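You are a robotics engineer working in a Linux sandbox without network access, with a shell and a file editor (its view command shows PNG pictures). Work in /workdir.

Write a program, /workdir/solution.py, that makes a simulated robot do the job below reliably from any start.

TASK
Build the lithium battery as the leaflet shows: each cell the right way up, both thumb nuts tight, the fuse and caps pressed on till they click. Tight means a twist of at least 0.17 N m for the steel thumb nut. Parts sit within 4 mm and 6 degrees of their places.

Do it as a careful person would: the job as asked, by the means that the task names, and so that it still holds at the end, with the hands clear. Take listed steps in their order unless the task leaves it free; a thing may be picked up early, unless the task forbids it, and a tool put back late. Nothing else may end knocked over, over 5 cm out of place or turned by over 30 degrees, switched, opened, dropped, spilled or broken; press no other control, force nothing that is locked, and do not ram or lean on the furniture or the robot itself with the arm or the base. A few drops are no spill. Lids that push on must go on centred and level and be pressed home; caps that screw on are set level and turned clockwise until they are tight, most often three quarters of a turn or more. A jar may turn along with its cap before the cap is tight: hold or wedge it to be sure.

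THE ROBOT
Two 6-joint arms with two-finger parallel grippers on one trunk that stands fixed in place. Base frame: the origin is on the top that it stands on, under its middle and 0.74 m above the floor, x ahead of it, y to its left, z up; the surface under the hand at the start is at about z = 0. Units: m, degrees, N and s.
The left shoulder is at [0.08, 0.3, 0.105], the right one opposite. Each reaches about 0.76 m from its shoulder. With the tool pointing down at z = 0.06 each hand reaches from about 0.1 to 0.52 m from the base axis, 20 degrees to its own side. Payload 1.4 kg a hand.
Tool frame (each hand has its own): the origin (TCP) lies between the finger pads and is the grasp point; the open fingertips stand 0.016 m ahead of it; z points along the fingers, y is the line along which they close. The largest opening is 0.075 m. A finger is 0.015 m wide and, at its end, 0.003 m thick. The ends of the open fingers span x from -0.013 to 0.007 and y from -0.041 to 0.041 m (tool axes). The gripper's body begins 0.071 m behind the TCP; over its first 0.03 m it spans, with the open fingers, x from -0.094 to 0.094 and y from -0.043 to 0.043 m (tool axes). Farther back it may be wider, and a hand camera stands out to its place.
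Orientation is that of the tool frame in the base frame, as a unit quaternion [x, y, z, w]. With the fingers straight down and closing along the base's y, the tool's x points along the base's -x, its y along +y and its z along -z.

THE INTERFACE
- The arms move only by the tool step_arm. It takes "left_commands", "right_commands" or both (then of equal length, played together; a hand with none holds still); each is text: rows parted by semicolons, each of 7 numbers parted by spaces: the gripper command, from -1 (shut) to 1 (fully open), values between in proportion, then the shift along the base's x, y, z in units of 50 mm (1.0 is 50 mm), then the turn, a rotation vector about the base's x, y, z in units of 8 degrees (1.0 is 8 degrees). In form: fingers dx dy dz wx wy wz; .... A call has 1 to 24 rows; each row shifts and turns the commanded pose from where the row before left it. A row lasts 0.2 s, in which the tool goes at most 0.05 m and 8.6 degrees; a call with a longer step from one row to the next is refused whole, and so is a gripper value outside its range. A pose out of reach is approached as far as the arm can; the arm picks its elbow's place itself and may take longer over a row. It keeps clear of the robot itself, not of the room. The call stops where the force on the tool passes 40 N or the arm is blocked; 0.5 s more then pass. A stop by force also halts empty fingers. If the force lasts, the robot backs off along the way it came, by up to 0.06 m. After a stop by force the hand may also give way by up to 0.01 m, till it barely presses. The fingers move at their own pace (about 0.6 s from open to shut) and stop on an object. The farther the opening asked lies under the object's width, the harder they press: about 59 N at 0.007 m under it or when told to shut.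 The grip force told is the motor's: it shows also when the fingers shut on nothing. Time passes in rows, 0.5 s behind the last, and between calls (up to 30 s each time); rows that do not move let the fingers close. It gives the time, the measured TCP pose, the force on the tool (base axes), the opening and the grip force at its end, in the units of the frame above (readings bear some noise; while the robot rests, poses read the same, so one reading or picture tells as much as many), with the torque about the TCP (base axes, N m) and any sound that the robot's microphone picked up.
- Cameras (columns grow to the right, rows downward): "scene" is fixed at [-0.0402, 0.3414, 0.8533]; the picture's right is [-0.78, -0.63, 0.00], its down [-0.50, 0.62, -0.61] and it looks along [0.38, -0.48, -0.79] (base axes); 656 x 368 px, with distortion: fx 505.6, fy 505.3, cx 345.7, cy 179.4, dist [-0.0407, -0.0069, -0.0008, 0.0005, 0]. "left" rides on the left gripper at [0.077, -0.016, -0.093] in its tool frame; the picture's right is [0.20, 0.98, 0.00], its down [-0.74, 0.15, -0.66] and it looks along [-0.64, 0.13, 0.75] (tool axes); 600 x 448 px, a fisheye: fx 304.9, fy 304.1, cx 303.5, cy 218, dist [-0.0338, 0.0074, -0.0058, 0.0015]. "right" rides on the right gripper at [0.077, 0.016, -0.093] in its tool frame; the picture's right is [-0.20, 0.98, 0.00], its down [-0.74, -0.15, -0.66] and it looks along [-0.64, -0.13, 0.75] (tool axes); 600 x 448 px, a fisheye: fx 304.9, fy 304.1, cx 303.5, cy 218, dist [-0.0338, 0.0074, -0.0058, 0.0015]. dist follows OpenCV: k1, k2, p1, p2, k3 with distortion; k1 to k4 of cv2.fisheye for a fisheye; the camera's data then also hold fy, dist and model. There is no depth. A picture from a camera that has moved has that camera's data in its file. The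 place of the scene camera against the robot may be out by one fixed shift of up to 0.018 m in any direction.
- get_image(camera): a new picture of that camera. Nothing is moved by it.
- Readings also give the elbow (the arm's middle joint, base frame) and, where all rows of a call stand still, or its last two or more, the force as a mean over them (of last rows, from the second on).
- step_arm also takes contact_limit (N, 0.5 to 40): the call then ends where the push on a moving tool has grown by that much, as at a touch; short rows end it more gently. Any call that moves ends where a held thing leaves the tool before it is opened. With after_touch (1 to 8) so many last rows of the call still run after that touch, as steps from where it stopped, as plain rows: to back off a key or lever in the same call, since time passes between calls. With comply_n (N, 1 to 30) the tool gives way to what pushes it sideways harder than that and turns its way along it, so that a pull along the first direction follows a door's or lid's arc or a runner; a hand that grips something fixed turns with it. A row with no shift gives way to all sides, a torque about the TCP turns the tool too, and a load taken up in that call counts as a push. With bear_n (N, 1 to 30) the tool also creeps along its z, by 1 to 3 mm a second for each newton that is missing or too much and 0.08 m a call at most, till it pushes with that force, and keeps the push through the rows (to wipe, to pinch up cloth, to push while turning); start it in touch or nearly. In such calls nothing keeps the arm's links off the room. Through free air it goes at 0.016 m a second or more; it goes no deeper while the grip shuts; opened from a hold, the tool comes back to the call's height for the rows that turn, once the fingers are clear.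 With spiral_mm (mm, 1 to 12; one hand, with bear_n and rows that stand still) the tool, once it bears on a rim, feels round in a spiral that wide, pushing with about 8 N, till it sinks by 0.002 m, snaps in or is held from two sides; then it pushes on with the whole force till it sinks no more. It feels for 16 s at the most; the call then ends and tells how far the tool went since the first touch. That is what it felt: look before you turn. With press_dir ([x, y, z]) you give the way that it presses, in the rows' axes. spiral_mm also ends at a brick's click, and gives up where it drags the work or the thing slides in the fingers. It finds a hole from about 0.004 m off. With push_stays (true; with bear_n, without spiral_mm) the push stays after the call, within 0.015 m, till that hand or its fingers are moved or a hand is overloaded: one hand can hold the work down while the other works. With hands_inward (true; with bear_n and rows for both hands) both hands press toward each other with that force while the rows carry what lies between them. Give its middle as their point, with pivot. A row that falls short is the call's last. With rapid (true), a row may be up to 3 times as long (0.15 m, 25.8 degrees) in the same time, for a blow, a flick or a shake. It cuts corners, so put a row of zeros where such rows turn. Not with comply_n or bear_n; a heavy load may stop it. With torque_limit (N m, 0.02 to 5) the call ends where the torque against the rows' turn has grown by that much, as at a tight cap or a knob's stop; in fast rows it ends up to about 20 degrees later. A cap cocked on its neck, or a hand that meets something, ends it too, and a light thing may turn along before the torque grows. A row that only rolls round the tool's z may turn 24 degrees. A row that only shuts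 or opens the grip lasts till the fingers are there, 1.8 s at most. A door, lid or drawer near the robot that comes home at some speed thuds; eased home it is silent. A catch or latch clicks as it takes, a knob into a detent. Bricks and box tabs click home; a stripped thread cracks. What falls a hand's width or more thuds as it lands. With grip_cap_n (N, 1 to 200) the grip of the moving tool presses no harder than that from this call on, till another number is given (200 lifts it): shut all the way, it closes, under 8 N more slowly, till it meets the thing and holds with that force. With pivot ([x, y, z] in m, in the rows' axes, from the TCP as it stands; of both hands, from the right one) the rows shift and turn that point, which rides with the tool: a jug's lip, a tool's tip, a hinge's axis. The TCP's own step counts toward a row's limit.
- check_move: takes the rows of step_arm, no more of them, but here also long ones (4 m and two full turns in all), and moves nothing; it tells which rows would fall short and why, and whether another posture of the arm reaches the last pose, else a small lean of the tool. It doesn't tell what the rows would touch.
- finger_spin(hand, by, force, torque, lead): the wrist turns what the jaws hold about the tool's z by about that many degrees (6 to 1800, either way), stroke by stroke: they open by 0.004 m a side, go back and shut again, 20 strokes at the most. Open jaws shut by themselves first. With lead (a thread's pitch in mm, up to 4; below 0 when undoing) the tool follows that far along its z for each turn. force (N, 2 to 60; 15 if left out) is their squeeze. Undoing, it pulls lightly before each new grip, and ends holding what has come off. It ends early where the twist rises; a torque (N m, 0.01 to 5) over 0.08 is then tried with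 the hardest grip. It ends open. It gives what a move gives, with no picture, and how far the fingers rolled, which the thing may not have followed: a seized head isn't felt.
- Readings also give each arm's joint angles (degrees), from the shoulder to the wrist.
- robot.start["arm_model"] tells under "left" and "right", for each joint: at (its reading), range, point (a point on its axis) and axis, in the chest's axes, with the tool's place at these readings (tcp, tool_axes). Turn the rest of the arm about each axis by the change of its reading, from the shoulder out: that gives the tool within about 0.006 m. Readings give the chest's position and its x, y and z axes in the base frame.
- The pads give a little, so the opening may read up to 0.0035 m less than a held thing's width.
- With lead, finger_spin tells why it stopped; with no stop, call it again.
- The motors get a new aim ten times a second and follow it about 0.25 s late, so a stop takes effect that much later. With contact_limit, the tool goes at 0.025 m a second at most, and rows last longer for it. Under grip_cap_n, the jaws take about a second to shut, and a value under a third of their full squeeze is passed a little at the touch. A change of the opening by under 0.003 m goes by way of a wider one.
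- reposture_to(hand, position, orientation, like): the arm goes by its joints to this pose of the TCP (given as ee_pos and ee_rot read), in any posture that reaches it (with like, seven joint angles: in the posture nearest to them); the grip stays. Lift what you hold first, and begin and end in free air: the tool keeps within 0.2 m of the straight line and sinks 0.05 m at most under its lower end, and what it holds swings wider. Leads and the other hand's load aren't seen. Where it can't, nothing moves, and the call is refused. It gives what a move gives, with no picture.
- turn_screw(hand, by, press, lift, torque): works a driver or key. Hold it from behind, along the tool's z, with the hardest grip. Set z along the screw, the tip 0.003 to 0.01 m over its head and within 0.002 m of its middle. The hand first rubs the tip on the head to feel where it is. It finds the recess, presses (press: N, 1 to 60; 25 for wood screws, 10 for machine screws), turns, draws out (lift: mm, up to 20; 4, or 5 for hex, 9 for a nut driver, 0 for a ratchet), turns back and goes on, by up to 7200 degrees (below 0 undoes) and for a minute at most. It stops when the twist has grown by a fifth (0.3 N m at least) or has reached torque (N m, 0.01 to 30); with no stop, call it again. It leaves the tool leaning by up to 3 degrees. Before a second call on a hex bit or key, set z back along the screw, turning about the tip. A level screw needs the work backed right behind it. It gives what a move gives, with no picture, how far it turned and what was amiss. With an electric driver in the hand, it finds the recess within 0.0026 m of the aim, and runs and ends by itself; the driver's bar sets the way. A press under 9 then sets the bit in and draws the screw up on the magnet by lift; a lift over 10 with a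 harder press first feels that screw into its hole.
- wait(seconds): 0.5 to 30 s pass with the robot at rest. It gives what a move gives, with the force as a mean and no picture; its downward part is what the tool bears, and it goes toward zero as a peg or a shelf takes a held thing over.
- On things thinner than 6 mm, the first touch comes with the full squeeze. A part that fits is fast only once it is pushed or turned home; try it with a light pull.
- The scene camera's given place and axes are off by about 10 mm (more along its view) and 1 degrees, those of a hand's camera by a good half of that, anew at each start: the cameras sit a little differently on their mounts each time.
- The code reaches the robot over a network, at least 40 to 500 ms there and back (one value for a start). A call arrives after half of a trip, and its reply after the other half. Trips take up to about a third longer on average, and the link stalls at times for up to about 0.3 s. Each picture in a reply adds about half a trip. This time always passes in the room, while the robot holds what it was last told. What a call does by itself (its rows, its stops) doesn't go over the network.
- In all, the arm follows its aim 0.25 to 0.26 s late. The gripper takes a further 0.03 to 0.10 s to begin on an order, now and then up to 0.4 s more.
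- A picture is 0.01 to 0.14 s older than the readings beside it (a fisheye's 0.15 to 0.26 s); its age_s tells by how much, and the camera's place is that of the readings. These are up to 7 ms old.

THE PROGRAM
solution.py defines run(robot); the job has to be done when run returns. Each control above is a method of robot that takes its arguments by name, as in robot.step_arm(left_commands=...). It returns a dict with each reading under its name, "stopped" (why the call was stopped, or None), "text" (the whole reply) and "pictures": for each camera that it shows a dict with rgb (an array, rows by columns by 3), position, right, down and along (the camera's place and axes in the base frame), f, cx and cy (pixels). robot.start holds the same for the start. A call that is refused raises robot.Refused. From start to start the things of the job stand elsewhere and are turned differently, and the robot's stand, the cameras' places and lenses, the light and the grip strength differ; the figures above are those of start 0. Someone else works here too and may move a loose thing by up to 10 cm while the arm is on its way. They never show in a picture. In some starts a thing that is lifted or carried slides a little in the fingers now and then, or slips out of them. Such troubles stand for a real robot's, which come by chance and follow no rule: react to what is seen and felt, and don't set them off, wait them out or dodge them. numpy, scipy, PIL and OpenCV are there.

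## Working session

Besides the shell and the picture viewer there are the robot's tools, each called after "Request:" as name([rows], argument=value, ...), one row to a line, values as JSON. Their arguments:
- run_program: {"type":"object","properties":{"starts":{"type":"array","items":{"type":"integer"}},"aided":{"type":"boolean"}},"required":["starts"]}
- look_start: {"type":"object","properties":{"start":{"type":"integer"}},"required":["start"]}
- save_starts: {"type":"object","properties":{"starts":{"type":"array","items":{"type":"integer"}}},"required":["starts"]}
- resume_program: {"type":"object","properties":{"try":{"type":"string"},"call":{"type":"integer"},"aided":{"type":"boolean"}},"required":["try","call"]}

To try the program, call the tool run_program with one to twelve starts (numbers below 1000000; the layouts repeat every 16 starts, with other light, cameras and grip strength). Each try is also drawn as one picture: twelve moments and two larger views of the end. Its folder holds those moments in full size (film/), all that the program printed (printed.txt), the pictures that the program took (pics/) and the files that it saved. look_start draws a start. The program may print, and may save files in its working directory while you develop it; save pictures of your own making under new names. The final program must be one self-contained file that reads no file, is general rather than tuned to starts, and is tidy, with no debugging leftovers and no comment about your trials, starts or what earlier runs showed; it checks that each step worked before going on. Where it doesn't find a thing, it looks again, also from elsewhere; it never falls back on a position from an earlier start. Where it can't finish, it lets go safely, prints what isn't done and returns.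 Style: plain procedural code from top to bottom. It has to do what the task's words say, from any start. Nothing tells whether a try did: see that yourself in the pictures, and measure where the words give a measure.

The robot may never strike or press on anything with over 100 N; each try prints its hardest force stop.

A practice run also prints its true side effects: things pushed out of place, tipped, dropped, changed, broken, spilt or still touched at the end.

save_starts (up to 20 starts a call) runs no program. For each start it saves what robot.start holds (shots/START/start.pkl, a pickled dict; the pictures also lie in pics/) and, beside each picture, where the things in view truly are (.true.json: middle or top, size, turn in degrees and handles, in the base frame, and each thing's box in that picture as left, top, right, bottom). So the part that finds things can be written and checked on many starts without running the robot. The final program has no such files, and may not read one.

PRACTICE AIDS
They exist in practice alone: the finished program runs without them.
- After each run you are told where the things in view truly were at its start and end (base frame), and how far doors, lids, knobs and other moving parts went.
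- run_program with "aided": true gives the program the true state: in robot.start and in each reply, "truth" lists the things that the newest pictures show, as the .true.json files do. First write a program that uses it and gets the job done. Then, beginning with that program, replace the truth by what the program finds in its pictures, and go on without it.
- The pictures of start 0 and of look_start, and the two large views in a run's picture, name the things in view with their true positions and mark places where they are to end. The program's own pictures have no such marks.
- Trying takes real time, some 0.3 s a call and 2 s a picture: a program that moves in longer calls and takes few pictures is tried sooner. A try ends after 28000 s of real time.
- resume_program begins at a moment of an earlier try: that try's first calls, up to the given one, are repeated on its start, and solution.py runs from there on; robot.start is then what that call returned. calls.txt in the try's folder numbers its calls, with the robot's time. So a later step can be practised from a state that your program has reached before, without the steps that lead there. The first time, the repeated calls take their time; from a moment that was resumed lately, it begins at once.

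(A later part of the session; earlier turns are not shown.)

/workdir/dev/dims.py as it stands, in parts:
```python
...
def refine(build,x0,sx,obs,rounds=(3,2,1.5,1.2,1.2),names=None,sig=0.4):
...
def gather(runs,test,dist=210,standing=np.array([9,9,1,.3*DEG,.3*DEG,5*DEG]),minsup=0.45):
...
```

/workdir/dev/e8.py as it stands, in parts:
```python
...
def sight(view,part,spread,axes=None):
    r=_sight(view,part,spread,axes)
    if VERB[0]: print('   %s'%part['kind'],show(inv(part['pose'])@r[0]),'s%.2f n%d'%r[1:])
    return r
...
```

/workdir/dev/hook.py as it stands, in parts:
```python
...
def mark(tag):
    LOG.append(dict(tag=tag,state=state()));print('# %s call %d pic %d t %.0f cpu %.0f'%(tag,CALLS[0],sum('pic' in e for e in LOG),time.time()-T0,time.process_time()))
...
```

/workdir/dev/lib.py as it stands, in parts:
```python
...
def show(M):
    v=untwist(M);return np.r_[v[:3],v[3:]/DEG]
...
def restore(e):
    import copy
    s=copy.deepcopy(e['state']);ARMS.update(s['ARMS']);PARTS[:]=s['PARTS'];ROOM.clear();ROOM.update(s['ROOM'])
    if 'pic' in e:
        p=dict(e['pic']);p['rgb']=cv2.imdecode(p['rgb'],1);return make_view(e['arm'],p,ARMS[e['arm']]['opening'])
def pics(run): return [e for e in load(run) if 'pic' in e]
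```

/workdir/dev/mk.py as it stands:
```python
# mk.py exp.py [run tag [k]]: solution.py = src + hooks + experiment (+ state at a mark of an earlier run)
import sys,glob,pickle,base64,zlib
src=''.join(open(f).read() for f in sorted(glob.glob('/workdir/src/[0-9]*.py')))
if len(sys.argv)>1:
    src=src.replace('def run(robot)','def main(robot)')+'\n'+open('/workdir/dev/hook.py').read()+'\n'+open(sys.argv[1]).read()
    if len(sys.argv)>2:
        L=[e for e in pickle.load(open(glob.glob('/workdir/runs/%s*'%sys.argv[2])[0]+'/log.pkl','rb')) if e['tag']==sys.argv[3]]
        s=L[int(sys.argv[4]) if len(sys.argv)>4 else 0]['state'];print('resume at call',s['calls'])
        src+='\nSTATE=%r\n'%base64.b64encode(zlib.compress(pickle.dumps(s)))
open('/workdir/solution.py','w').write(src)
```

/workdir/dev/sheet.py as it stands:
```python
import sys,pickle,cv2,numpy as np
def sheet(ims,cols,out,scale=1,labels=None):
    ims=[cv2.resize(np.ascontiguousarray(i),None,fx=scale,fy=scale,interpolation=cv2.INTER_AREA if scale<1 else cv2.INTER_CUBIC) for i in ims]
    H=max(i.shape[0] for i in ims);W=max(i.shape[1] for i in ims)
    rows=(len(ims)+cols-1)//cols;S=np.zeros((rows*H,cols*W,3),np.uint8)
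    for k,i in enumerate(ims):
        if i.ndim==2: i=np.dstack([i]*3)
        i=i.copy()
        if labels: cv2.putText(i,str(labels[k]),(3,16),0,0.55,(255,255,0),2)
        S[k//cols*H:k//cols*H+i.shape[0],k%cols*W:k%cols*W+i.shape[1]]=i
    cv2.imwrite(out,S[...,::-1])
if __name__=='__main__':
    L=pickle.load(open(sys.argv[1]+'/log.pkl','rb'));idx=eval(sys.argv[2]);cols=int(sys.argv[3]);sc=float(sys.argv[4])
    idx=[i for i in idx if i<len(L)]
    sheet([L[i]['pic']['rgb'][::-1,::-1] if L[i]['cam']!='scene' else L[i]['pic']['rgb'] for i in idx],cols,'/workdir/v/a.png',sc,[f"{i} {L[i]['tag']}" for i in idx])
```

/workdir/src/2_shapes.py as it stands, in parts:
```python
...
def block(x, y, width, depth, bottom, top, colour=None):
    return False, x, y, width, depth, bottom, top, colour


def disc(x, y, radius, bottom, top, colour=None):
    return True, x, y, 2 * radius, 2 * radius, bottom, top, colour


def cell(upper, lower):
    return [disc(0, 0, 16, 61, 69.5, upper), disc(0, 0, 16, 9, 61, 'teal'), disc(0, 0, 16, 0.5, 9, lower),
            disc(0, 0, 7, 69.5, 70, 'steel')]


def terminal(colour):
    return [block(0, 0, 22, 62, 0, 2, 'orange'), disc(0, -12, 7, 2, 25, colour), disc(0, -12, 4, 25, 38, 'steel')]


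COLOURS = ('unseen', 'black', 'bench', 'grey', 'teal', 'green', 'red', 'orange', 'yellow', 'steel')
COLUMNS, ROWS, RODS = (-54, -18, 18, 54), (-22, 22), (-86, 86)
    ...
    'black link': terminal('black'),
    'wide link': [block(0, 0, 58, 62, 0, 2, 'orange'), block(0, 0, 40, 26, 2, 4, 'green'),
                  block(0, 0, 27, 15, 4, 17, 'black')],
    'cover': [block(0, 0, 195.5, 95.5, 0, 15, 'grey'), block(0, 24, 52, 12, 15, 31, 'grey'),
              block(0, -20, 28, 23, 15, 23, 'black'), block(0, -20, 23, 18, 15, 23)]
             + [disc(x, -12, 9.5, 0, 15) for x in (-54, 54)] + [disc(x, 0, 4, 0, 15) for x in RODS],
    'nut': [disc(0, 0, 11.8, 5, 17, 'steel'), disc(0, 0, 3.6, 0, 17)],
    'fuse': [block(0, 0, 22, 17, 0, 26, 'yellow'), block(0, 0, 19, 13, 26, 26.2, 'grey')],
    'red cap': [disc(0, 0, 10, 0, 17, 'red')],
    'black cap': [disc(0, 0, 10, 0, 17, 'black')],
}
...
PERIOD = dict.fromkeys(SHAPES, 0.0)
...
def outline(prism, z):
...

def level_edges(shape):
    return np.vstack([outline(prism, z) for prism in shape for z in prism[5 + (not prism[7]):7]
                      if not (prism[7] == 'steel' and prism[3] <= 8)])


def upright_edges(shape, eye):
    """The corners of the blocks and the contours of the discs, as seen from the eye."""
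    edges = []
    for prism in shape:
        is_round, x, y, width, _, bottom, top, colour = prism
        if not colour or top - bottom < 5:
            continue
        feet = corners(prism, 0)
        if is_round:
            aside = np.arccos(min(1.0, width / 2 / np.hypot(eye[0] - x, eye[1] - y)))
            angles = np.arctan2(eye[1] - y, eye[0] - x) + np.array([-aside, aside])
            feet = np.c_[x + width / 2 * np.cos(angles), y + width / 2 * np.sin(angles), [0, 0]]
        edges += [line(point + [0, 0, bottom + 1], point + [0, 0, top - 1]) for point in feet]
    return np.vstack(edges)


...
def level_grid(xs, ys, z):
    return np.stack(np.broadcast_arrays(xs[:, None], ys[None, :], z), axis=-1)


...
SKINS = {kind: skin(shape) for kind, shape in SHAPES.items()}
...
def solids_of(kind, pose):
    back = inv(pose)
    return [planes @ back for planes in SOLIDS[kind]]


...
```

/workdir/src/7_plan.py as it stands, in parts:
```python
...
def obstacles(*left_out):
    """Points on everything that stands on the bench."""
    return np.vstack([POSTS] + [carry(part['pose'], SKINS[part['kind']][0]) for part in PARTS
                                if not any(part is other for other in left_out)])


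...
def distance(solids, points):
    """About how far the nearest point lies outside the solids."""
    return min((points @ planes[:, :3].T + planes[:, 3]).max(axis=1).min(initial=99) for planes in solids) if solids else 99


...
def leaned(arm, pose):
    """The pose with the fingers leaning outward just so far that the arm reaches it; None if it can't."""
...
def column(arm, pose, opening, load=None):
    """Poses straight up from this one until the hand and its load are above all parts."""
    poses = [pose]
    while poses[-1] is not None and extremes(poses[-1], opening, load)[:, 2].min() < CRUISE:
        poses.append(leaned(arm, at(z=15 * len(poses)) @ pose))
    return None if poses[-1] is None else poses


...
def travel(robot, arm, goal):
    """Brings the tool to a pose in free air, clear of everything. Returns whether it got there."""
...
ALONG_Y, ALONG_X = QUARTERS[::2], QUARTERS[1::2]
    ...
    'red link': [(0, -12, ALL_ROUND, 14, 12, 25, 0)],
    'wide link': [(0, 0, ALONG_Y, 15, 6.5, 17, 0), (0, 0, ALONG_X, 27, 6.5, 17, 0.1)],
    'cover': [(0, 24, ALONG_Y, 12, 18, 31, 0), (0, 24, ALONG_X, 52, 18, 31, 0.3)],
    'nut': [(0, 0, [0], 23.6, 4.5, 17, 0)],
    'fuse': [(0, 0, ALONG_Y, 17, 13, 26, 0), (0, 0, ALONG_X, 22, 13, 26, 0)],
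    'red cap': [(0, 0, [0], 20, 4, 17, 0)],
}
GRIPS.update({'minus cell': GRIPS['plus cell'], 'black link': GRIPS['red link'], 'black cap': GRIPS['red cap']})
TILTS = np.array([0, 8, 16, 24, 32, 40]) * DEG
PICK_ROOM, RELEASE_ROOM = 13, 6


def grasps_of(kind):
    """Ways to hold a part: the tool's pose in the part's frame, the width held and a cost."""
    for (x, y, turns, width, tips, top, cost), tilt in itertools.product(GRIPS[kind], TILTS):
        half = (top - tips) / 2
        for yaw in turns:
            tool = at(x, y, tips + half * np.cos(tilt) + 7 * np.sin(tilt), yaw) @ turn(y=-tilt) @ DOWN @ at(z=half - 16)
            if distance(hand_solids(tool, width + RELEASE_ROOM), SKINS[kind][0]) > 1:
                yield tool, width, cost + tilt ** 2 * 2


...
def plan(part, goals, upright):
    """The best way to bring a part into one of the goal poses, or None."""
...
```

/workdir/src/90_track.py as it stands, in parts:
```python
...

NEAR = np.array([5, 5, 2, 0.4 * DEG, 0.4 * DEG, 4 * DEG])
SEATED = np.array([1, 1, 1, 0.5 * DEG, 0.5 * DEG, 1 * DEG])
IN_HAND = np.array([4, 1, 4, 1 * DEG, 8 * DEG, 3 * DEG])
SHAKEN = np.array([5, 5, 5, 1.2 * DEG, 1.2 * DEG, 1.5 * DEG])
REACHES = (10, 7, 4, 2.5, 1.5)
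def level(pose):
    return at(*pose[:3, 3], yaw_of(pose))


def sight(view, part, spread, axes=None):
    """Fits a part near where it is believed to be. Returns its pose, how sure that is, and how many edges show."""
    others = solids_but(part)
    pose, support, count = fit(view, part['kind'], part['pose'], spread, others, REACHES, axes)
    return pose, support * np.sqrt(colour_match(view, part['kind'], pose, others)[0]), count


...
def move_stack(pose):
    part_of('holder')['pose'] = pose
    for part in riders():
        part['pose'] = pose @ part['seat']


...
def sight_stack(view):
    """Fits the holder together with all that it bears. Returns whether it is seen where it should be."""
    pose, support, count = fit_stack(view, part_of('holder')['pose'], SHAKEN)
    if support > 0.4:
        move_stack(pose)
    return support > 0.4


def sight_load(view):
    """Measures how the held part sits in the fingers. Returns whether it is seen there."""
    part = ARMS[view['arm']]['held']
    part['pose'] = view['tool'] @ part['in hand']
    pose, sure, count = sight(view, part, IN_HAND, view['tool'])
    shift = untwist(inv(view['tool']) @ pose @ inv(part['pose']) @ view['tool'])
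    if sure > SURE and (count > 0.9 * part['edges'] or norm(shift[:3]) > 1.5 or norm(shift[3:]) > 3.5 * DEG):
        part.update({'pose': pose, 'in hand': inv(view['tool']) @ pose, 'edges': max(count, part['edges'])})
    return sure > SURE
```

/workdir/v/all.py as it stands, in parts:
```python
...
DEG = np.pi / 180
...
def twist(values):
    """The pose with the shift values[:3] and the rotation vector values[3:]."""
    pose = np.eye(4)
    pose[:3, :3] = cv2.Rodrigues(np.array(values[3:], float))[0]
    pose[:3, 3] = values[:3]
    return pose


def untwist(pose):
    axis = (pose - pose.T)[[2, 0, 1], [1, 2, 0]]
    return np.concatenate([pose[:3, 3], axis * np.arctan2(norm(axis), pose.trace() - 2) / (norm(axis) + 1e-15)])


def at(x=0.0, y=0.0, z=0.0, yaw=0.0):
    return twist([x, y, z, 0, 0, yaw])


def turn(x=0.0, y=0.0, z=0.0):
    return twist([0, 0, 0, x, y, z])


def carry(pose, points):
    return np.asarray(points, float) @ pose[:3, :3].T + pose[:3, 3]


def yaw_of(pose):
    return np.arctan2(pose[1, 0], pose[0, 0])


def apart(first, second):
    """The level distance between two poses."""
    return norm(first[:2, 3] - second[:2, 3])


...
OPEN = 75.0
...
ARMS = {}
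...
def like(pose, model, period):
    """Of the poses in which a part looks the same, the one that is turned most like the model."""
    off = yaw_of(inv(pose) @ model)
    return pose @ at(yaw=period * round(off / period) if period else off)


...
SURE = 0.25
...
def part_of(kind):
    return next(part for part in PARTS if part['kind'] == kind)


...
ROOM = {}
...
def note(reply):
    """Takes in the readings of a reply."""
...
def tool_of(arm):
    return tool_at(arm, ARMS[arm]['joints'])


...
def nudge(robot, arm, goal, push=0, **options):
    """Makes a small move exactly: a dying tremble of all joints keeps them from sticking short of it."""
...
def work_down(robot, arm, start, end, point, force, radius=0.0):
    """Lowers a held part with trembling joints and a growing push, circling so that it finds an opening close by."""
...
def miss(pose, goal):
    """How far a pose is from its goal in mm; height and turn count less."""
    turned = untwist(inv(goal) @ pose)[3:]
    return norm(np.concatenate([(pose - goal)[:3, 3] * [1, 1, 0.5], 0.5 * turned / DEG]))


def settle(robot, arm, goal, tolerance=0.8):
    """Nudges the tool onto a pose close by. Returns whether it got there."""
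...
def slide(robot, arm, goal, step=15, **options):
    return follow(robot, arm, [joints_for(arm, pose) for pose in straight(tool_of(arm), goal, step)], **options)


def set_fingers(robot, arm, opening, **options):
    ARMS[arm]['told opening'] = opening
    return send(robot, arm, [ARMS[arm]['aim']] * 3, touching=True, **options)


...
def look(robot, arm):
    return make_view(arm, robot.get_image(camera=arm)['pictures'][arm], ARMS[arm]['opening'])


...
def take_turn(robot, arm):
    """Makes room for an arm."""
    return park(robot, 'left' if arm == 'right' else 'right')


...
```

View /workdir/v/a.png

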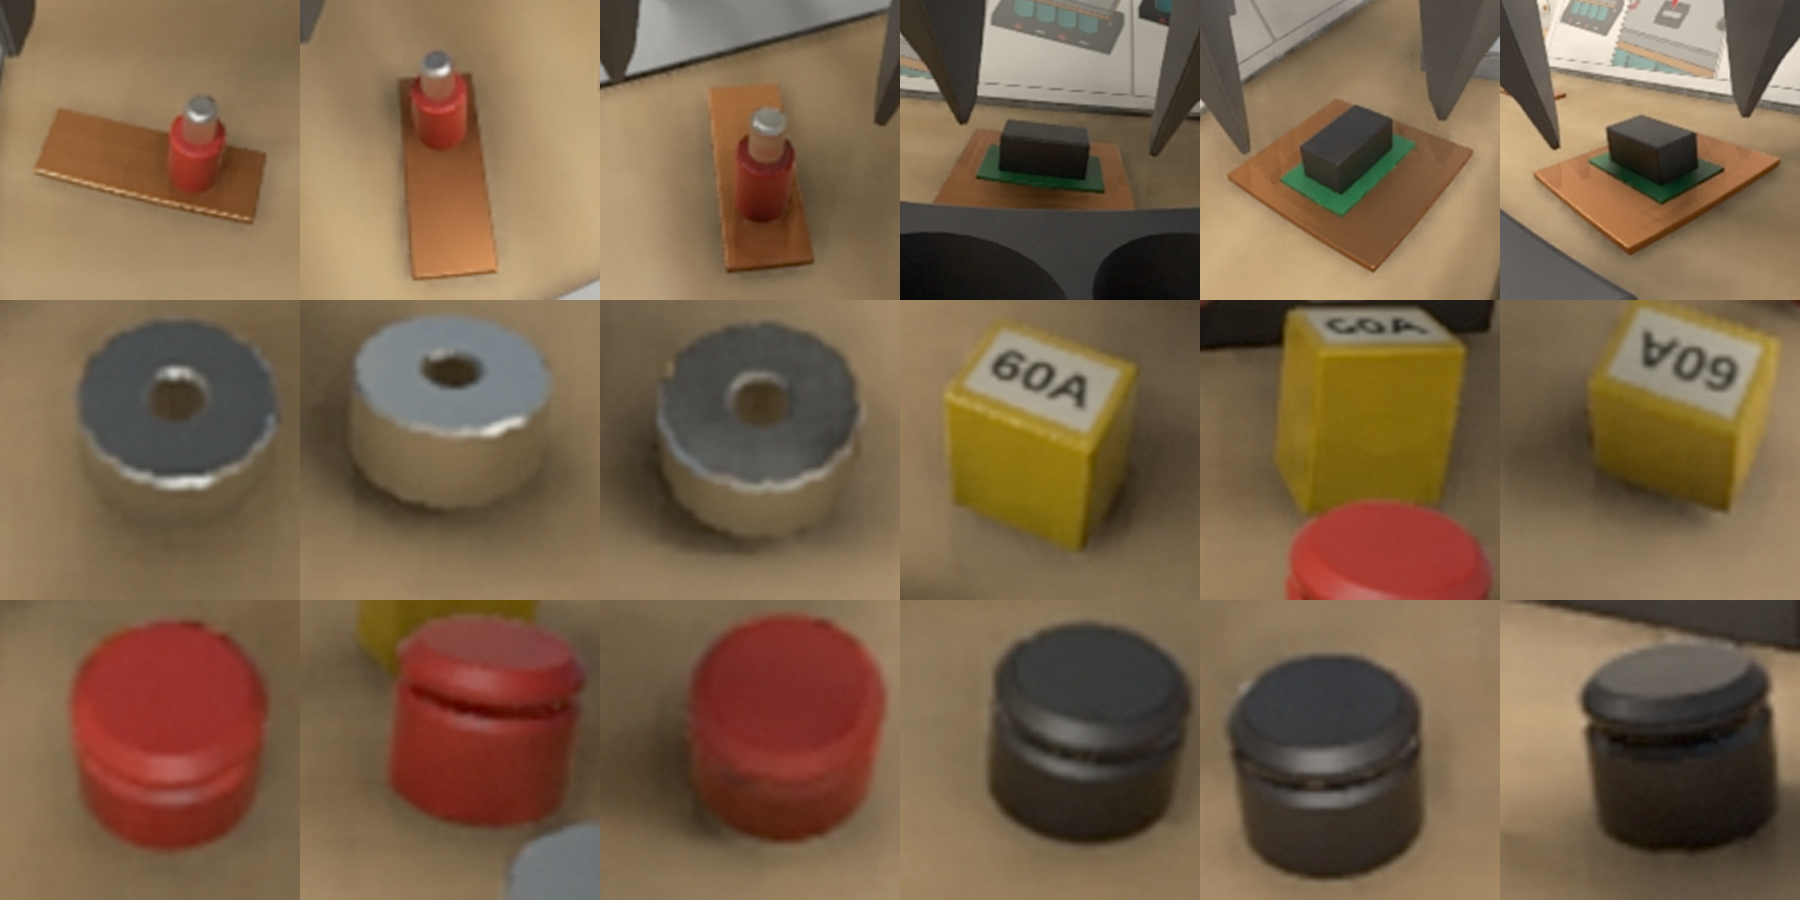

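```bash
cd /workdir; export OMP_NUM_THREADS=1; python3 - <<'E'
p='src/2_shapes.py';s=open(p).read()
a=s.index('def level_edges');b=s.index('def upright_edges')
s=s[:a]+'''def level_edges(shape):
    """The outlines of the tops and, where the colour changes there, of the bottoms; a thin steel pin shows neither."""
    edges = []
    for prism in (prism for prism in shape if not (prism[7] == 'steel' and prism[3] <= 8)):
        edges.append(outline(prism, prism[6]))
        if prism[7] and not any(other[6:] == (prism[5], prism[7]) for other in shape):
            edges.append(outline(prism, prism[5]))
    return np.vstack(edges)


'''+s[b:]
s=s.replace("[disc(0, 0, 10, 0, 17, 'red')]","cap('red')").replace("[disc(0, 0, 10, 0, 17, 'black')]","cap('black')")
s=s.replace("COLOURS = (","def cap(colour):\n    return [disc(0, 0, 9.9, 0.3, 15.4, colour), disc(0, 0, 8.6, 15.4, 17, colour)]\n\n\nCOLOURS = (",1)
open(p,'w').write(s)
E
cat > /tmp/a.py <<'E'
exec(open('/workdir/dev/dims.py').read())
R=['020','021'];A=gather(R,lambda p,h:'cell' not in p['kind'],dist=215,minsup=0.35)
def go(kinds,build,x0,sx,names):
    obs=[o for o in A if o[1] in kinds];print(kinds[0],end=' ')
    x,P=refine(build,np.array(x0,float),np.array(sx,float),obs,names=names.split())
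    T=np.array([show(inv(o[2])@p) for o,p in zip(obs,P)]);print('   z,tilt',T.mean(0)[2:5],T.std(0)[2:5])
go(['red link','black link'],lambda k,x:[block(0,0,x[0],x[1],x[2],x[3],'orange'),disc(0,x[4],x[5],x[3],x[6],'red'),disc(0,x[4],min(x[7],4.0),x[6],38,'steel')],[22,62,0,2,-12,7,25,3.9],[.5,.2,.3,.5,1,1,2,.5],'w d z0 z1 y r top rs')
go(['wide link'],lambda k,x:[block(0,0,x[0],x[1],x[2],x[3],'orange'),block(0,0,x[4],x[5],x[3],x[6],'green'),block(0,0,x[7],x[8],x[6],x[9],'black')],[58,62,0,2,40,26,3.6,27,15,17],[.2,.2,.3,.5,1,1,1,1,1,.3],'w d z0 z1 gw gd gz bw bd top')
go(['nut'],lambda k,x:[disc(0,0,x[0],x[1],x[2],'steel'),disc(0,0,x[3],0,x[2])],[11.6,5,17,3.6],[.5,2,.1,1],'r z0 top hole')
go(['fuse'],lambda k,x:[block(0,0,x[0],x[1],x[2],x[3],'yellow'),block(0,0,x[4],x[5],x[3],x[3]+.2,'grey')],[22,17,0,26,19,13],[2,2,3,2,2,2],'w d z0 top lw ld')
go(['red cap','black cap'],lambda k,x:[disc(0,0,x[0],x[1],x[2],'red'),disc(0,0,x[3],x[2],x[4],'red')],[9.9,.3,15.4,8.6,17],[1,.3,2,1,2],'r z0 z1 rt top')
go(['cover'],lambda k,x:[block(0,0,x[0],x[1],x[2],x[3],'grey'),block(0,x[4],x[5],x[6],x[3],x[7],'grey'),block(0,x[8],x[9],x[10],x[3],x[11],'black'),block(0,x[8],x[12],x[13],x[3],x[11])]+[disc(s,x[14],x[15],0,x[3]) for s in(-54,54)]+[disc(s,0,x[16],0,x[3]) for s in RODS],[195.5,95.5,0,15,24,52,12,31,-20,28,23,23,23,18,-12,9.5,4],[.2,.3,.3]+[1]*14,'w d z0 z1 hy hw hd htop sy sw sd stop iw id py pr rr')
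E
time python3 /tmp/a.py
```

```text
red link n 13 median 0.223 {'w': (22.07, 0.05), 'd': (62.0, 0.14), 'z0': (-0.06, 0.22), 'z1': (2.41, 0.22), 'y': (-11.84, 0.05), 'r': (6.93, 0.02), 'top': (24.89, 0.21), 'rs': (3.96, 0.03)}
   z,tilt [ 0.07 -0.    0.02] [1.32 0.25 0.3 ]
wide link n 10 median 0.26 {'w': (58.05, 0.12), 'd': (62.02, 0.13), 'z0': (0.11, 0.18), 'z1': (2.57, 0.18), 'gw': (40.15, 0.09), 'gd': (26.1, 0.06), 'gz': (4.11, 0.18), 'bw': (27.55, 0.07), 'bd': (15.53, 0.05), 'top': (16.58, 0.17)}
   z,tilt [-0.06  0.15  0.25] [1.4  0.29 0.3 ]
nut n 33 median 0.35 {'r': (11.71, 0.03), 'z0': (5.29, 0.12), 'top': (17.03, 0.1), 'hole': (3.74, 0.02)}
   z,tilt [ 0.1  -0.01  0.01] [1.15 0.07 0.06]
fuse n 27 median 0.288 {'w': (21.51, 0.14), 'd': (16.55, 0.11), 'z0': (1.85, 0.72), 'top': (27.27, 0.56), 'lw': (18.38, 0.12), 'ld': (12.18, 0.08)}
   z,tilt [ 0.02 -0.04  0.04] [1.76 0.24 0.14]
red cap n 52 median 0.254 {'r': (10.35, 0.03), 'z0': (0.41, 0.26), 'z1': (16.13, 0.23), 'rt': (8.67, 0.03), 'top': (17.9, 0.22)}
   z,tilt [ 0.03 -0.    0.03] [0.86 0.08 0.07]
cover n 5 median 0.135 {'w': (195.48, 0.07), 'd': (95.67, 0.05), 'z0': (0.15, 0.23), 'z1': (14.57, 0.23), 'hy': (23.53, 0.05), 'hw': (51.19, 0.1), 'hd': (11.94, 0.06), 'htop': (30.16, 0.23), 'sy': (-19.94, 0.03), 'sw': (27.72, 0.04), 'sd': (22.63, 0.05), 'stop': (22.49, 0.23), 'iw': (23.29, 0.07), 'id': (18.25, 0.06), 'py': (-11.92, 0.03), 'pr': (9.45, 0.02), 'rr': (3.93, 0.03)}
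   z,tilt [-0.03 -0.31 -0.24] [0.51 0.37 0.25]
real	0m10.869s
user	0m10.523s
sys	0m0.340s
```

```bash
cd /workdir; python3 - <<'E'
p='src/2_shapes.py';s=open(p).read()
for a,b in [("[block(0, 0, 22, 62, 0, 2, 'orange'), disc(0, -12, 7, 2, 25, colour), disc(0, -12, 4, 25, 38, 'steel')]","[block(0, 0, 22, 62, 0, 2.4, 'orange'), disc(0, -12, 6.95, 2.4, 24.8, colour), disc(0, -12, 4, 24.8, 37.7, 'steel')]"),
("""[block(0, 0, 58, 62, 0, 2, 'orange'), block(0, 0, 40, 26, 2, 4, 'green'),
                  block(0, 0, 27, 15, 4, 17, 'black')]""","""[block(0, 0, 58, 62, 0, 2.4, 'orange'), block(0, 0, 40, 26, 2.4, 4, 'green'),
                  block(0, 0, 27.5, 15.5, 4, 16.6, 'black')]"""),
("""[block(0, 0, 195.5, 95.5, 0, 15, 'grey'), block(0, 24, 52, 12, 15, 31, 'grey'),
              block(0, -20, 28, 23, 15, 23, 'black'), block(0, -20, 23, 18, 15, 23)]
             + [disc(x, -12, 9.5, 0, 15) for x in (-54, 54)] + [disc(x, 0, 4, 0, 15) for x in RODS]""",
"""[block(0, 0, 195.5, 95.6, 0, 14.7, 'grey'), block(0, 23.7, 51.3, 11.8, 14.7, 30.4, 'grey'),
              block(0, -20, 27.7, 22.6, 14.7, 22.6, 'black'), block(0, -20, 23.2, 18.2, 14.7, 22.6)]
             + [disc(x, -12, 9.45, 0, 14.7) for x in (-54, 54)] + [disc(x, 0, 3.95, 0, 14.7) for x in RODS]"""),
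("[disc(0, 0, 11.8, 5, 17, 'steel'), disc(0, 0, 3.6, 0, 17)]","[disc(0, 0, 11.7, 5.3, 17, 'steel'), disc(0, 0, 3.75, 0, 17)]"),
("[block(0, 0, 22, 17, 0, 26, 'yellow'), block(0, 0, 19, 13, 26, 26.2, 'grey')]","[block(0, 0, 21.5, 16.5, 1.5, 27, 'yellow'), block(0, 0, 18.4, 12.2, 27, 27.1, 'grey')]"),
("[disc(0, 0, 9.9, 0.3, 15.4, colour), disc(0, 0, 8.6, 15.4, 17, colour)]","[disc(0, 0, 10.35, 0.4, 16.1, colour), disc(0, 0, 8.65, 16.1, 17.9, colour)]"),
("[disc(0, 0, 16, 61, 69.5, upper), disc(0, 0, 16, 9, 61, 'teal'), disc(0, 0, 16, 0.5, 9, lower),","[disc(0, 0, 16, 61.7, 69.5, upper), disc(0, 0, 16, 8.6, 61.7, 'teal'), disc(0, 0, 16, 0.5, 8.6, lower),")]:
    assert a in s,a;s=s.replace(a,b)
open(p,'w').write(s)
p='src/7_plan.py';s=open(p).read()
s=s.replace("TILTS = np.array([0, 8, 16, 24, 32, 40])","TILTS = np.array([0, 8, -10, 16, -20, 24, 32, 40])").replace("7 * np.sin(tilt)","7 * np.sin(abs(tilt))")
s=s.replace("ALONG_Y, 15, 6.5, 17, 0), (0, 0, ALONG_X, 27, 6.5","ALONG_Y, 16, 6.5, 17, 0), (0, 0, ALONG_X, 28, 6.5").replace("[(0, 0, [0], 20, 4, 17, 0)]","[(0, 0, [0], 21, 4, 18, 0)]").replace("17, 13, 26, 0), (0, 0, ALONG_X, 22, 13, 26, 0)","17, 14, 27, 0), (0, 0, ALONG_X, 22, 14, 27, 0)")
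s+='''

def free_places(part, yaws):
    """Clear places on the bench for this part: between the arms, before the right one and before the left one."""
    points = obstacles(part)
    grid = level_grid(np.arange(140, 440, 20), np.arange(-440, 300, 20), 0).reshape(-1, 3)
    for ideal, yaw in itertools.product(((240, 0, 0), (300, -230, 0), (300, 200, 0)), yaws):
        for spot in sorted(grid, key=lambda spot: norm(spot - ideal))[:120]:
            pose = at(*spot, yaw)
            if (distance(solids_of(part['kind'], pose), points) > 32
                    and distance(ROOM.values(), carry(pose, SKINS[part['kind']][0])) > 40):
                yield pose
                break


def plan_relay(part, goals, upright):
    """The way to a place on the bench from which a part is taken better, with the cost of the harder leg; or None."""
    best, stand = {'cost': np.inf}, part['pose']
    yaws = [yaw_of(goals[0]) + turned * DEG for turned in (0, -60, 60)] if PERIOD[part['kind']] else [0]
    for pose in list(free_places(part, yaws)):
        part['pose'] = pose
        second = plan(part, goals, upright)
        part['pose'] = stand
        first = second and second['cost'] < best['cost'] and plan(part, [pose], 10)
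        if first and max(second['cost'], first['cost'] - 0.6) < best['cost']:
            best = {**first, 'cost': max(second['cost'], first['cost'] - 0.6)}
        if best['cost'] < GOOD:
            break
    return best if best['cost'] < np.inf else None
'''
s=s.replace("PICK_ROOM, RELEASE_ROOM = 13, 6","PICK_ROOM, RELEASE_ROOM = 13, 6\nGOOD = 1.15")
open(p,'w').write(s)
p='src/90_track.py';s=open(p).read()
s=s.replace("NEAR = np.array([5, 5, 2, 0.4 * DEG, 0.4 * DEG, 4 * DEG])","NEAR = np.array([5, 5, 0.3, 0.15 * DEG, 0.15 * DEG, 4 * DEG])")
s=s.replace("IN_HAND = np.array([4, 1, 4, 1 * DEG, 8 * DEG, 3 * DEG])","GRIPPED = np.array([0.3, 0.15, 0.3, 0.1 * DEG, 0.4 * DEG, 0.5 * DEG])\nSLIPPED = np.array([3, 0.3, 3, 0.3 * DEG, 6 * DEG, 3 * DEG])")
s=s.replace("def sight(view, part, spread, axes=None):","def sight(view, part, spread, axes=None, reaches=REACHES):").replace("spread, others, REACHES, axes)","spread, others, reaches, axes)")
a=s.index('def sight_load')
s=s[:a]+'''def sight_load(view, fresh=False):
    """Measures how the held part sits in the fingers, if it is freshly taken or has slid. Returns whether it is there."""
    part, tool = ARMS[view['arm']]['held'], view['tool']
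    part['pose'] = tool @ part['in hand']
    pose, sure, _ = sight(view, part, GRIPPED, tool) if fresh else sight(view, part, GRIPPED / 10, tool, REACHES[-2:])
    slid, surer, _ = sight(view, part, SLIPPED, tool, (14, *REACHES))
    if surer > sure + 0.12:
        pose, sure, fresh = slid, surer, True
    if fresh and sure > SURE:
        part.update({'pose': pose, 'in hand': inv(tool) @ pose})
    return sure > SURE


def sight_loose(view, part):
    """Measures where a part stands on the bench. Returns whether it is there."""
    part['pose'] = at(*part['pose'][:2, 3], 0, yaw_of(part['pose']))
    pose, sure, _ = sight(view, part, NEAR)
    if sure > SURE:
        part['pose'] = level(pose)
    return sure > SURE
'''
open(p,'w').write(s)
E
cat > src/91_handle.py <<'E'


# ---------------------------------------------------------------- taking and setting down

def lift(robot, arm, height):
    goal = leaned(arm, at(z=height) @ tool_of(arm))
    if goal is not None:
        slide(robot, arm, goal)


def pick(robot, part, way):
    """Takes a part as planned. Returns whether it is in the hand."""
    arm, grasp, state = way['arm'], way['grasp'], ARMS[way['arm']]
    part['pose'], state['told opening'] = way['start'], way['width'] + PICK_ROOM
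    if not take_turn(robot, arm) or not travel(robot, arm, column(arm, part['pose'] @ grasp, state['told opening'])[-1]):
        return False
    for height in (32, 4, 0):
        if not sight_loose(look(robot, arm), part):
            return False
        goal = leaned(arm, at(z=height) @ part['pose'] @ grasp) if height > 20 else at(z=height) @ part['pose'] @ grasp
        if height and not travel(robot, arm, goal):
            return False
    if not settle(robot, arm, goal, 1.0) and miss(tool_of(arm), goal) > 2.5:
        return False
    off = untwist(inv(tool_of(arm)) @ goal)
    set_fingers(robot, arm, 0)
    part['in hand'], state['held'] = twist(off * [1, 0, 1, 0, 1, 0]) @ inv(grasp), part
    lift(robot, arm, 25)
    return abs(state['opening'] + 1 - way['width']) < 3.5 and sight_load(look(robot, arm), fresh=True)


def let_go(robot, arm, room):
    """Takes the push off the held part, opens the fingers a little and draws them up."""
    nudge(robot, arm, tool_of(arm), touching=True)
    set_fingers(robot, arm, min(OPEN, ARMS[arm]['opening'] + 1 + room))
    ARMS[arm]['held'] = None
    lift(robot, arm, 35)


def set_down(robot, arm, pose):
    """Stands the held part on the bench. Returns whether it is seen to stand there."""
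    part = ARMS[arm]['held']
    for height in (30, 6):
        if not travel(robot, arm, leaned(arm, at(z=height) @ pose @ inv(part['in hand']))) or not sight_load(look(robot, arm)):
            return False
    goal = pose @ inv(part['in hand'])
    work_down(robot, arm, at(z=5) @ goal, at(z=-2) @ goal, pose[:3, 3], 3)
    part['pose'] = tool_of(arm) @ part['in hand']
    let_go(robot, arm, PICK_ROOM)
    return sight_loose(look(robot, arm), part)


# ---------------------------------------------------------------- putting a part into its seat

# For each kind: what it sits on, how far above its seat it first meets that, and the pushes (N) to enter and to end with.
FITS = {'plus cell': ('holder', 20, 5, 4), 'frame': ('holder', 37, 3, 4), 'red link': ('frame', 9, 3, 4),
        'cover': ('holder', 28, 3, 6), 'nut': ('holder', 0, 3, 0), 'fuse': ('cover', 8, 4, 4), 'red cap': ('red link', 13, 4, 4),
        'black cap': ('black link', 13, 4, 4)}
FITS.update({'minus cell': FITS['plus cell'], 'black link': FITS['red link'], 'wide link': FITS['red link']})


def watch(robot, arm, anchor):
    """Looks at the held part and at what it goes onto. Returns whether both are seen."""
    view = look(robot, arm)
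    if not sight_load(view) or not sight_stack(view):
        return False
    if anchor['seat'] is not None:
        pose, sure, _ = sight(view, anchor, SEATED, reaches=REACHES[-3:])
        anchor['pose'] = pose if sure > SURE else anchor['pose']
    return True


def tool_over(part, anchor, seat, height, aside=(0, 0)):
    """The tool's pose that holds the part so high over its seat, and so far aside."""
    return at(*aside) @ anchor['pose'] @ at(z=height) @ seat @ inv(part['in hand'])


def off_seat(part, anchor, seat):
    return untwist(inv(anchor['pose'] @ seat) @ part['pose'])


def approach(robot, arm, anchor, seat):
    """Brings the held part close over its seat. Returns whether it got there."""
    part = ARMS[arm]['held']
    above = column(arm, tool_over(part, anchor, seat, 0), ARMS[arm]['opening'], (part['kind'], part['in hand']))
    if above is None or not travel(robot, arm, above[-1]) or not watch(robot, arm, anchor):
        return False
    return travel(robot, arm, leaned(arm, tool_over(part, anchor, seat, FITS[part['kind']][1] + 10))) and watch(robot, arm, anchor)


def enter(robot, arm, anchor, seat):
    """Feels the held part into the mouth of its seat, trying round about if need be. Returns whether it is in."""
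    part = ARMS[arm]['held']
    _, mouth, force, _ = FITS[part['kind']]
    for ahead, across in ((0, 0), (0, 0), (1.5, 0), (-1.5, 0), (0, 1.5), (0, -1.5), (3, 0), (-3, 0)):
        aside = carry(turn(z=yaw_of(tool_of(arm))), [ahead, across, 0])[:2]
        for _ in range(3):
            goal = tool_over(part, anchor, seat, mouth + 3, aside)
            nudge(robot, arm, goal)
            if not watch(robot, arm, anchor):
                return False
            if miss(tool_of(arm), tool_over(part, anchor, seat, mouth + 3, aside)) < 1.4:
                break
        work_down(robot, arm, tool_over(part, anchor, seat, mouth + 2, aside), tool_over(part, anchor, seat, mouth - 4, aside),
                  part['pose'][:3, 3], force, 1.6)
        if not watch(robot, arm, anchor):
            return False
        if off_seat(part, anchor, seat)[2] < mouth - 3.5:
            return True
    return False


def push_home(robot, arm, anchor, seat):
    """Works the part down into its seat. Returns whether it is there."""
    part = ARMS[arm]['held']
    for force in FITS[part['kind']][3] * np.array([1, 1.5, 2]):
        start = tool_over(part, anchor, seat, max(0, off_seat(part, anchor, seat)[2] - 2))
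        work_down(robot, arm, start, tool_over(part, anchor, seat, 0), part['pose'][:3, 3], force)
        if not watch(robot, arm, anchor):
            return False
        if off_seat(part, anchor, seat)[2] < 2:
            return True
    return False


def leave(robot, arm, anchor, seat):
    """Lets go of the part in its seat and looks at it. Returns whether it sits right."""
    part, holder = ARMS[arm]['held'], part_of('holder')
    part['seat'] = inv(holder['pose']) @ anchor['pose'] @ seat
    let_go(robot, arm, RELEASE_ROOM)
    view = look(robot, arm)
    sight_stack(view)
    pose, sure, _ = sight(view, part, SEATED)
    off = untwist(inv(part['pose']) @ pose)
    if sure > SURE and 'cell' not in part['kind']:
        part['seat'] = part['seat'] @ at(*off[:2], 0, off[5])
    return sure > SURE and norm(off[:3]) < 3 and norm(off[3:5]) < 3 * DEG
E
cat > dev/x0.py <<'E'
VERB=[1]
def spy(name,level,fmt):
    f=globals()[name]
    def g(*a,**k):
        r=f(*a,**k)
        if VERB[0]>=level: print('  '*level+name,fmt(r,*a,**k),'@%d'%CALLS[0])
        return r
    globals()[name]=g
spy('sight',3,lambda r,v,p,*a,**k:'%s %s s%.2f n%d'%(p['kind'],show(inv(p['pose'])@r[0]),r[1],r[2]))
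spy('fit_stack',3,lambda r,v,p,s:'%s s%.2f n%d'%(show(inv(p)@r[0]),r[1],r[2]))
spy('off_seat',2,lambda r,*a:np.r_[r[:3],r[3:]/DEG])
spy('pick',1,lambda r,robot,p,w:'%s %s %s c%.2f tilt%.0f w%.1f %s'%(r,p['kind'],w['arm'],w['cost'],np.arcsin(w['grasp'][2,0])/DEG,ARMS[w['arm']]['opening'],show(p['in hand']@w['grasp']) if r else ''))
for n in('approach','enter','push_home','leave','set_down'): spy(n,1,lambda r,*a:r)
def F(robot,arm): return np.array(robot.last[arm+'_contact_force'])
def xfetch(robot,p,seats):
    A=part_of(FITS[p['kind']][0]);up=FITS[p['kind']][1]+8
    G=[at(*A['pose'][:2,3],A['seat'][2,3] if A['seat'] is not None else 0,yaw_of(A['pose']))@s for s in seats];w=plan(p,G,up)
    if not w or w['cost']>1.7:
        r=plan_relay(p,G,up);print('relay',w and w['cost'],r and r['cost'])
        if r and (not w or r['cost']+.3<w['cost']): assert pick(robot,p,r);set_down(robot,r['arm'],r['end']);w=plan(p,G,up)
    k=np.argmin([apart(g,w['end']) for g in G]);seat=seats[k]@inv(G[k])@w['end']
    assert pick(robot,p,w);assert approach(robot,w['arm'],A,seat);p['to']=seat;p['arm']=w['arm'];mark('hover '+p['kind'])
    return w['arm'],A,seat
def xall(robot,p,seats):
    a=xfetch(robot,p,seats);assert enter(robot,*a);assert push_home(robot,*a);leave(robot,*a);mark('placed '+p['kind'])
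E
cat dev/x0.py > dev/e8.py; cat >> dev/e8.py <<'E'
def dev(robot):
    note(robot.start);H=part_of('holder');VERB[0]=2
    Fr=part_of('frame');Fr['seat']=like(Fr['seat'],at(),np.pi);move_stack(H['pose'])
    for k,x in(('red link',-54),('wide link',0),('black link',54)): xall(robot,part_of(k),[at(x)])
    xall(robot,part_of('cover'),[at(z=85)])
E
python3 dev/mk.py dev/e8.py 019_start0 "placed frame"
```

```text
resume at call 344
```

Request:
resume_program(try="019_start0", call=344)

```text
start 0: the program ran to its end; ended at 764 s after 24 calls; force stops 0; side effects: bat plus is still touched; picture: runs/022_start0/film.png
truly, at the start (base frame, m): 
truly, at the end (base frame, m): black cell holder middle [0.358, -0.092, 0.057], turned -89.0 degrees; lithium cell middle [0.337, -0.11, 0.041], turned -134.0 degrees; lithium cell middle [0.38, -0.037, 0.041], turned -175.0 degrees; lithium cell middle [0.382, -0.146, 0.041], turned -152.0 degrees; lithium cell middle [0.338, -0.147, 0.041], turned -167.0 degrees; lithium cell middle [0.335, -0.038, 0.041], turned 61.0 degrees; lithium cell middle [0.381, -0.109, 0.041], turned -11.0 degrees; lithium cell middle [0.335, -0.074, 0.041], turned -145.0 degrees; lithium cell middle [0.38, -0.073, 0.041], turned 32.0 degrees; orange cell frame middle [0.357, -0.092, 0.081], turned -89.0 degrees; wide copper link middle [0.467, -0.133, 0.009], turned -99.0 degrees; red terminal link middle [0.355, -0.036, 0.097], turned -89.0 degrees; black terminal link middle [0.502, 0.006, 0.019], turned -4.0 degrees; grey battery cover middle [0.439, -0.329, 0.016], turned -85.0 degrees; steel thumb nut middle [0.167, -0.096, 0.009], turned -101.0 degrees; steel thumb nut middle [0.22, -0.17, 0.009],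 turned 108.0 degrees
  pick True red link left c1.09 tilt-16 w12.5 [-0.5  0.2 -0.9 -0.  -0.4 -0.1] @356
  approach True @360
# hover red link call 360 pic 6 t 610 cpu 3
  enter False @368
Traceback (most recent call last):
  File "solution.py", line 1355, in run
    dev(w)
    ~~~^^^
  File "solution.py", line 1387, in dev
    for k,x in(('red link',-54),('wide link',0),('black link',54)): xall(robot,part_of(k),[at(x)])
                                                                    ~~~~^^^^^^^^^^^^^^^^^^^^^^^^^^
  File "solution.py", line 1383, in xall
    a=xfetch(robot,p,seats);assert enter(robot,*a);assert push_home(robot,*a);leave(robot,*a);mark('placed '+p['kind'])
                                   ~~~~~^^^^^^^^^^
AssertionError
```

```bash
cd /workdir; export OMP_NUM_THREADS=1; cat > dev/re.py <<'E'
# re.py run "indices": redo watch() offline, verbosely
exec(open('/workdir/dev/lib.py').read());CALLS=[0];exec(open('/workdir/dev/x0.py').read());VERB[0]=3;np.set_printoptions(precision=1)
P=pics(sys.argv[1])
for k in eval(sys.argv[2]):
    e=P[k];v=restore(e);h=ARMS[e['arm']]['held'];print('pic',k,e['tag']);look=lambda r,a:v
    if h: print(watch(None,e['arm'],part_of(FITS[h['kind']][0])))
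E
mv dev/re.py dev/redo.py; python3 dev/redo.py 022 "[3,5,-2,-1]";  CROP=170,430,90,310 python3 dev/vw.py 022 "[3,-2,-1]" 3 0.75
```

```text
pic 3 pick
      sight red link [ 0.  0.  0.  0. -0. -0.] s0.24 n127 @0
      sight red link [-0.4 -0.1  1.9 -0.9  1.9  1.8] s0.42 n123 @0
      fit_stack [-0.  0.  0. -0. -0. -0.] s0.00 n0 @0
False
pic 5 watch
      sight red link [-0. -0. -0. -0.  0.  0.] s0.49 n122 @0
      sight red link [-0.8 -0.4  0.8 -0.  -3.5  2.5] s0.36 n121 @0
      fit_stack [-0.3  4.3  2.4  2.5 -0.2  0.2] s0.52 n549 @0
      sight frame [ 0.6 -0.3 -1.5 -3.2  0.2 -0.2] s0.76 n298 @0
True
pic -2 watch
      sight red link [-0. -0. -0. -0.  0.  0.] s0.43 n111 @0
      sight red link [-2.3 -0.7  0.3  1.9 -8.9  1. ] s0.53 n86 @0
      fit_stack [ 0.6  0.1 -0.1  0.1 -0.1 -0.1] s0.53 n527 @0
      sight frame [ 0.3 -0.3 -1.3 -2.8  0.2 -0.2] s0.76 n286 @0
True
pic -1 watch
      sight red link [-0. -0. -0. -0.  0.  0.] s0.38 n26 @0
      sight red link [ 1.6  0.6  2.9  1.9 -8.8  1.5] s0.47 n31 @0
      fit_stack [ 0.3 -1.6 -1.8 -0.9 -0.3  0.4] s0.40 n554 @0
False
```

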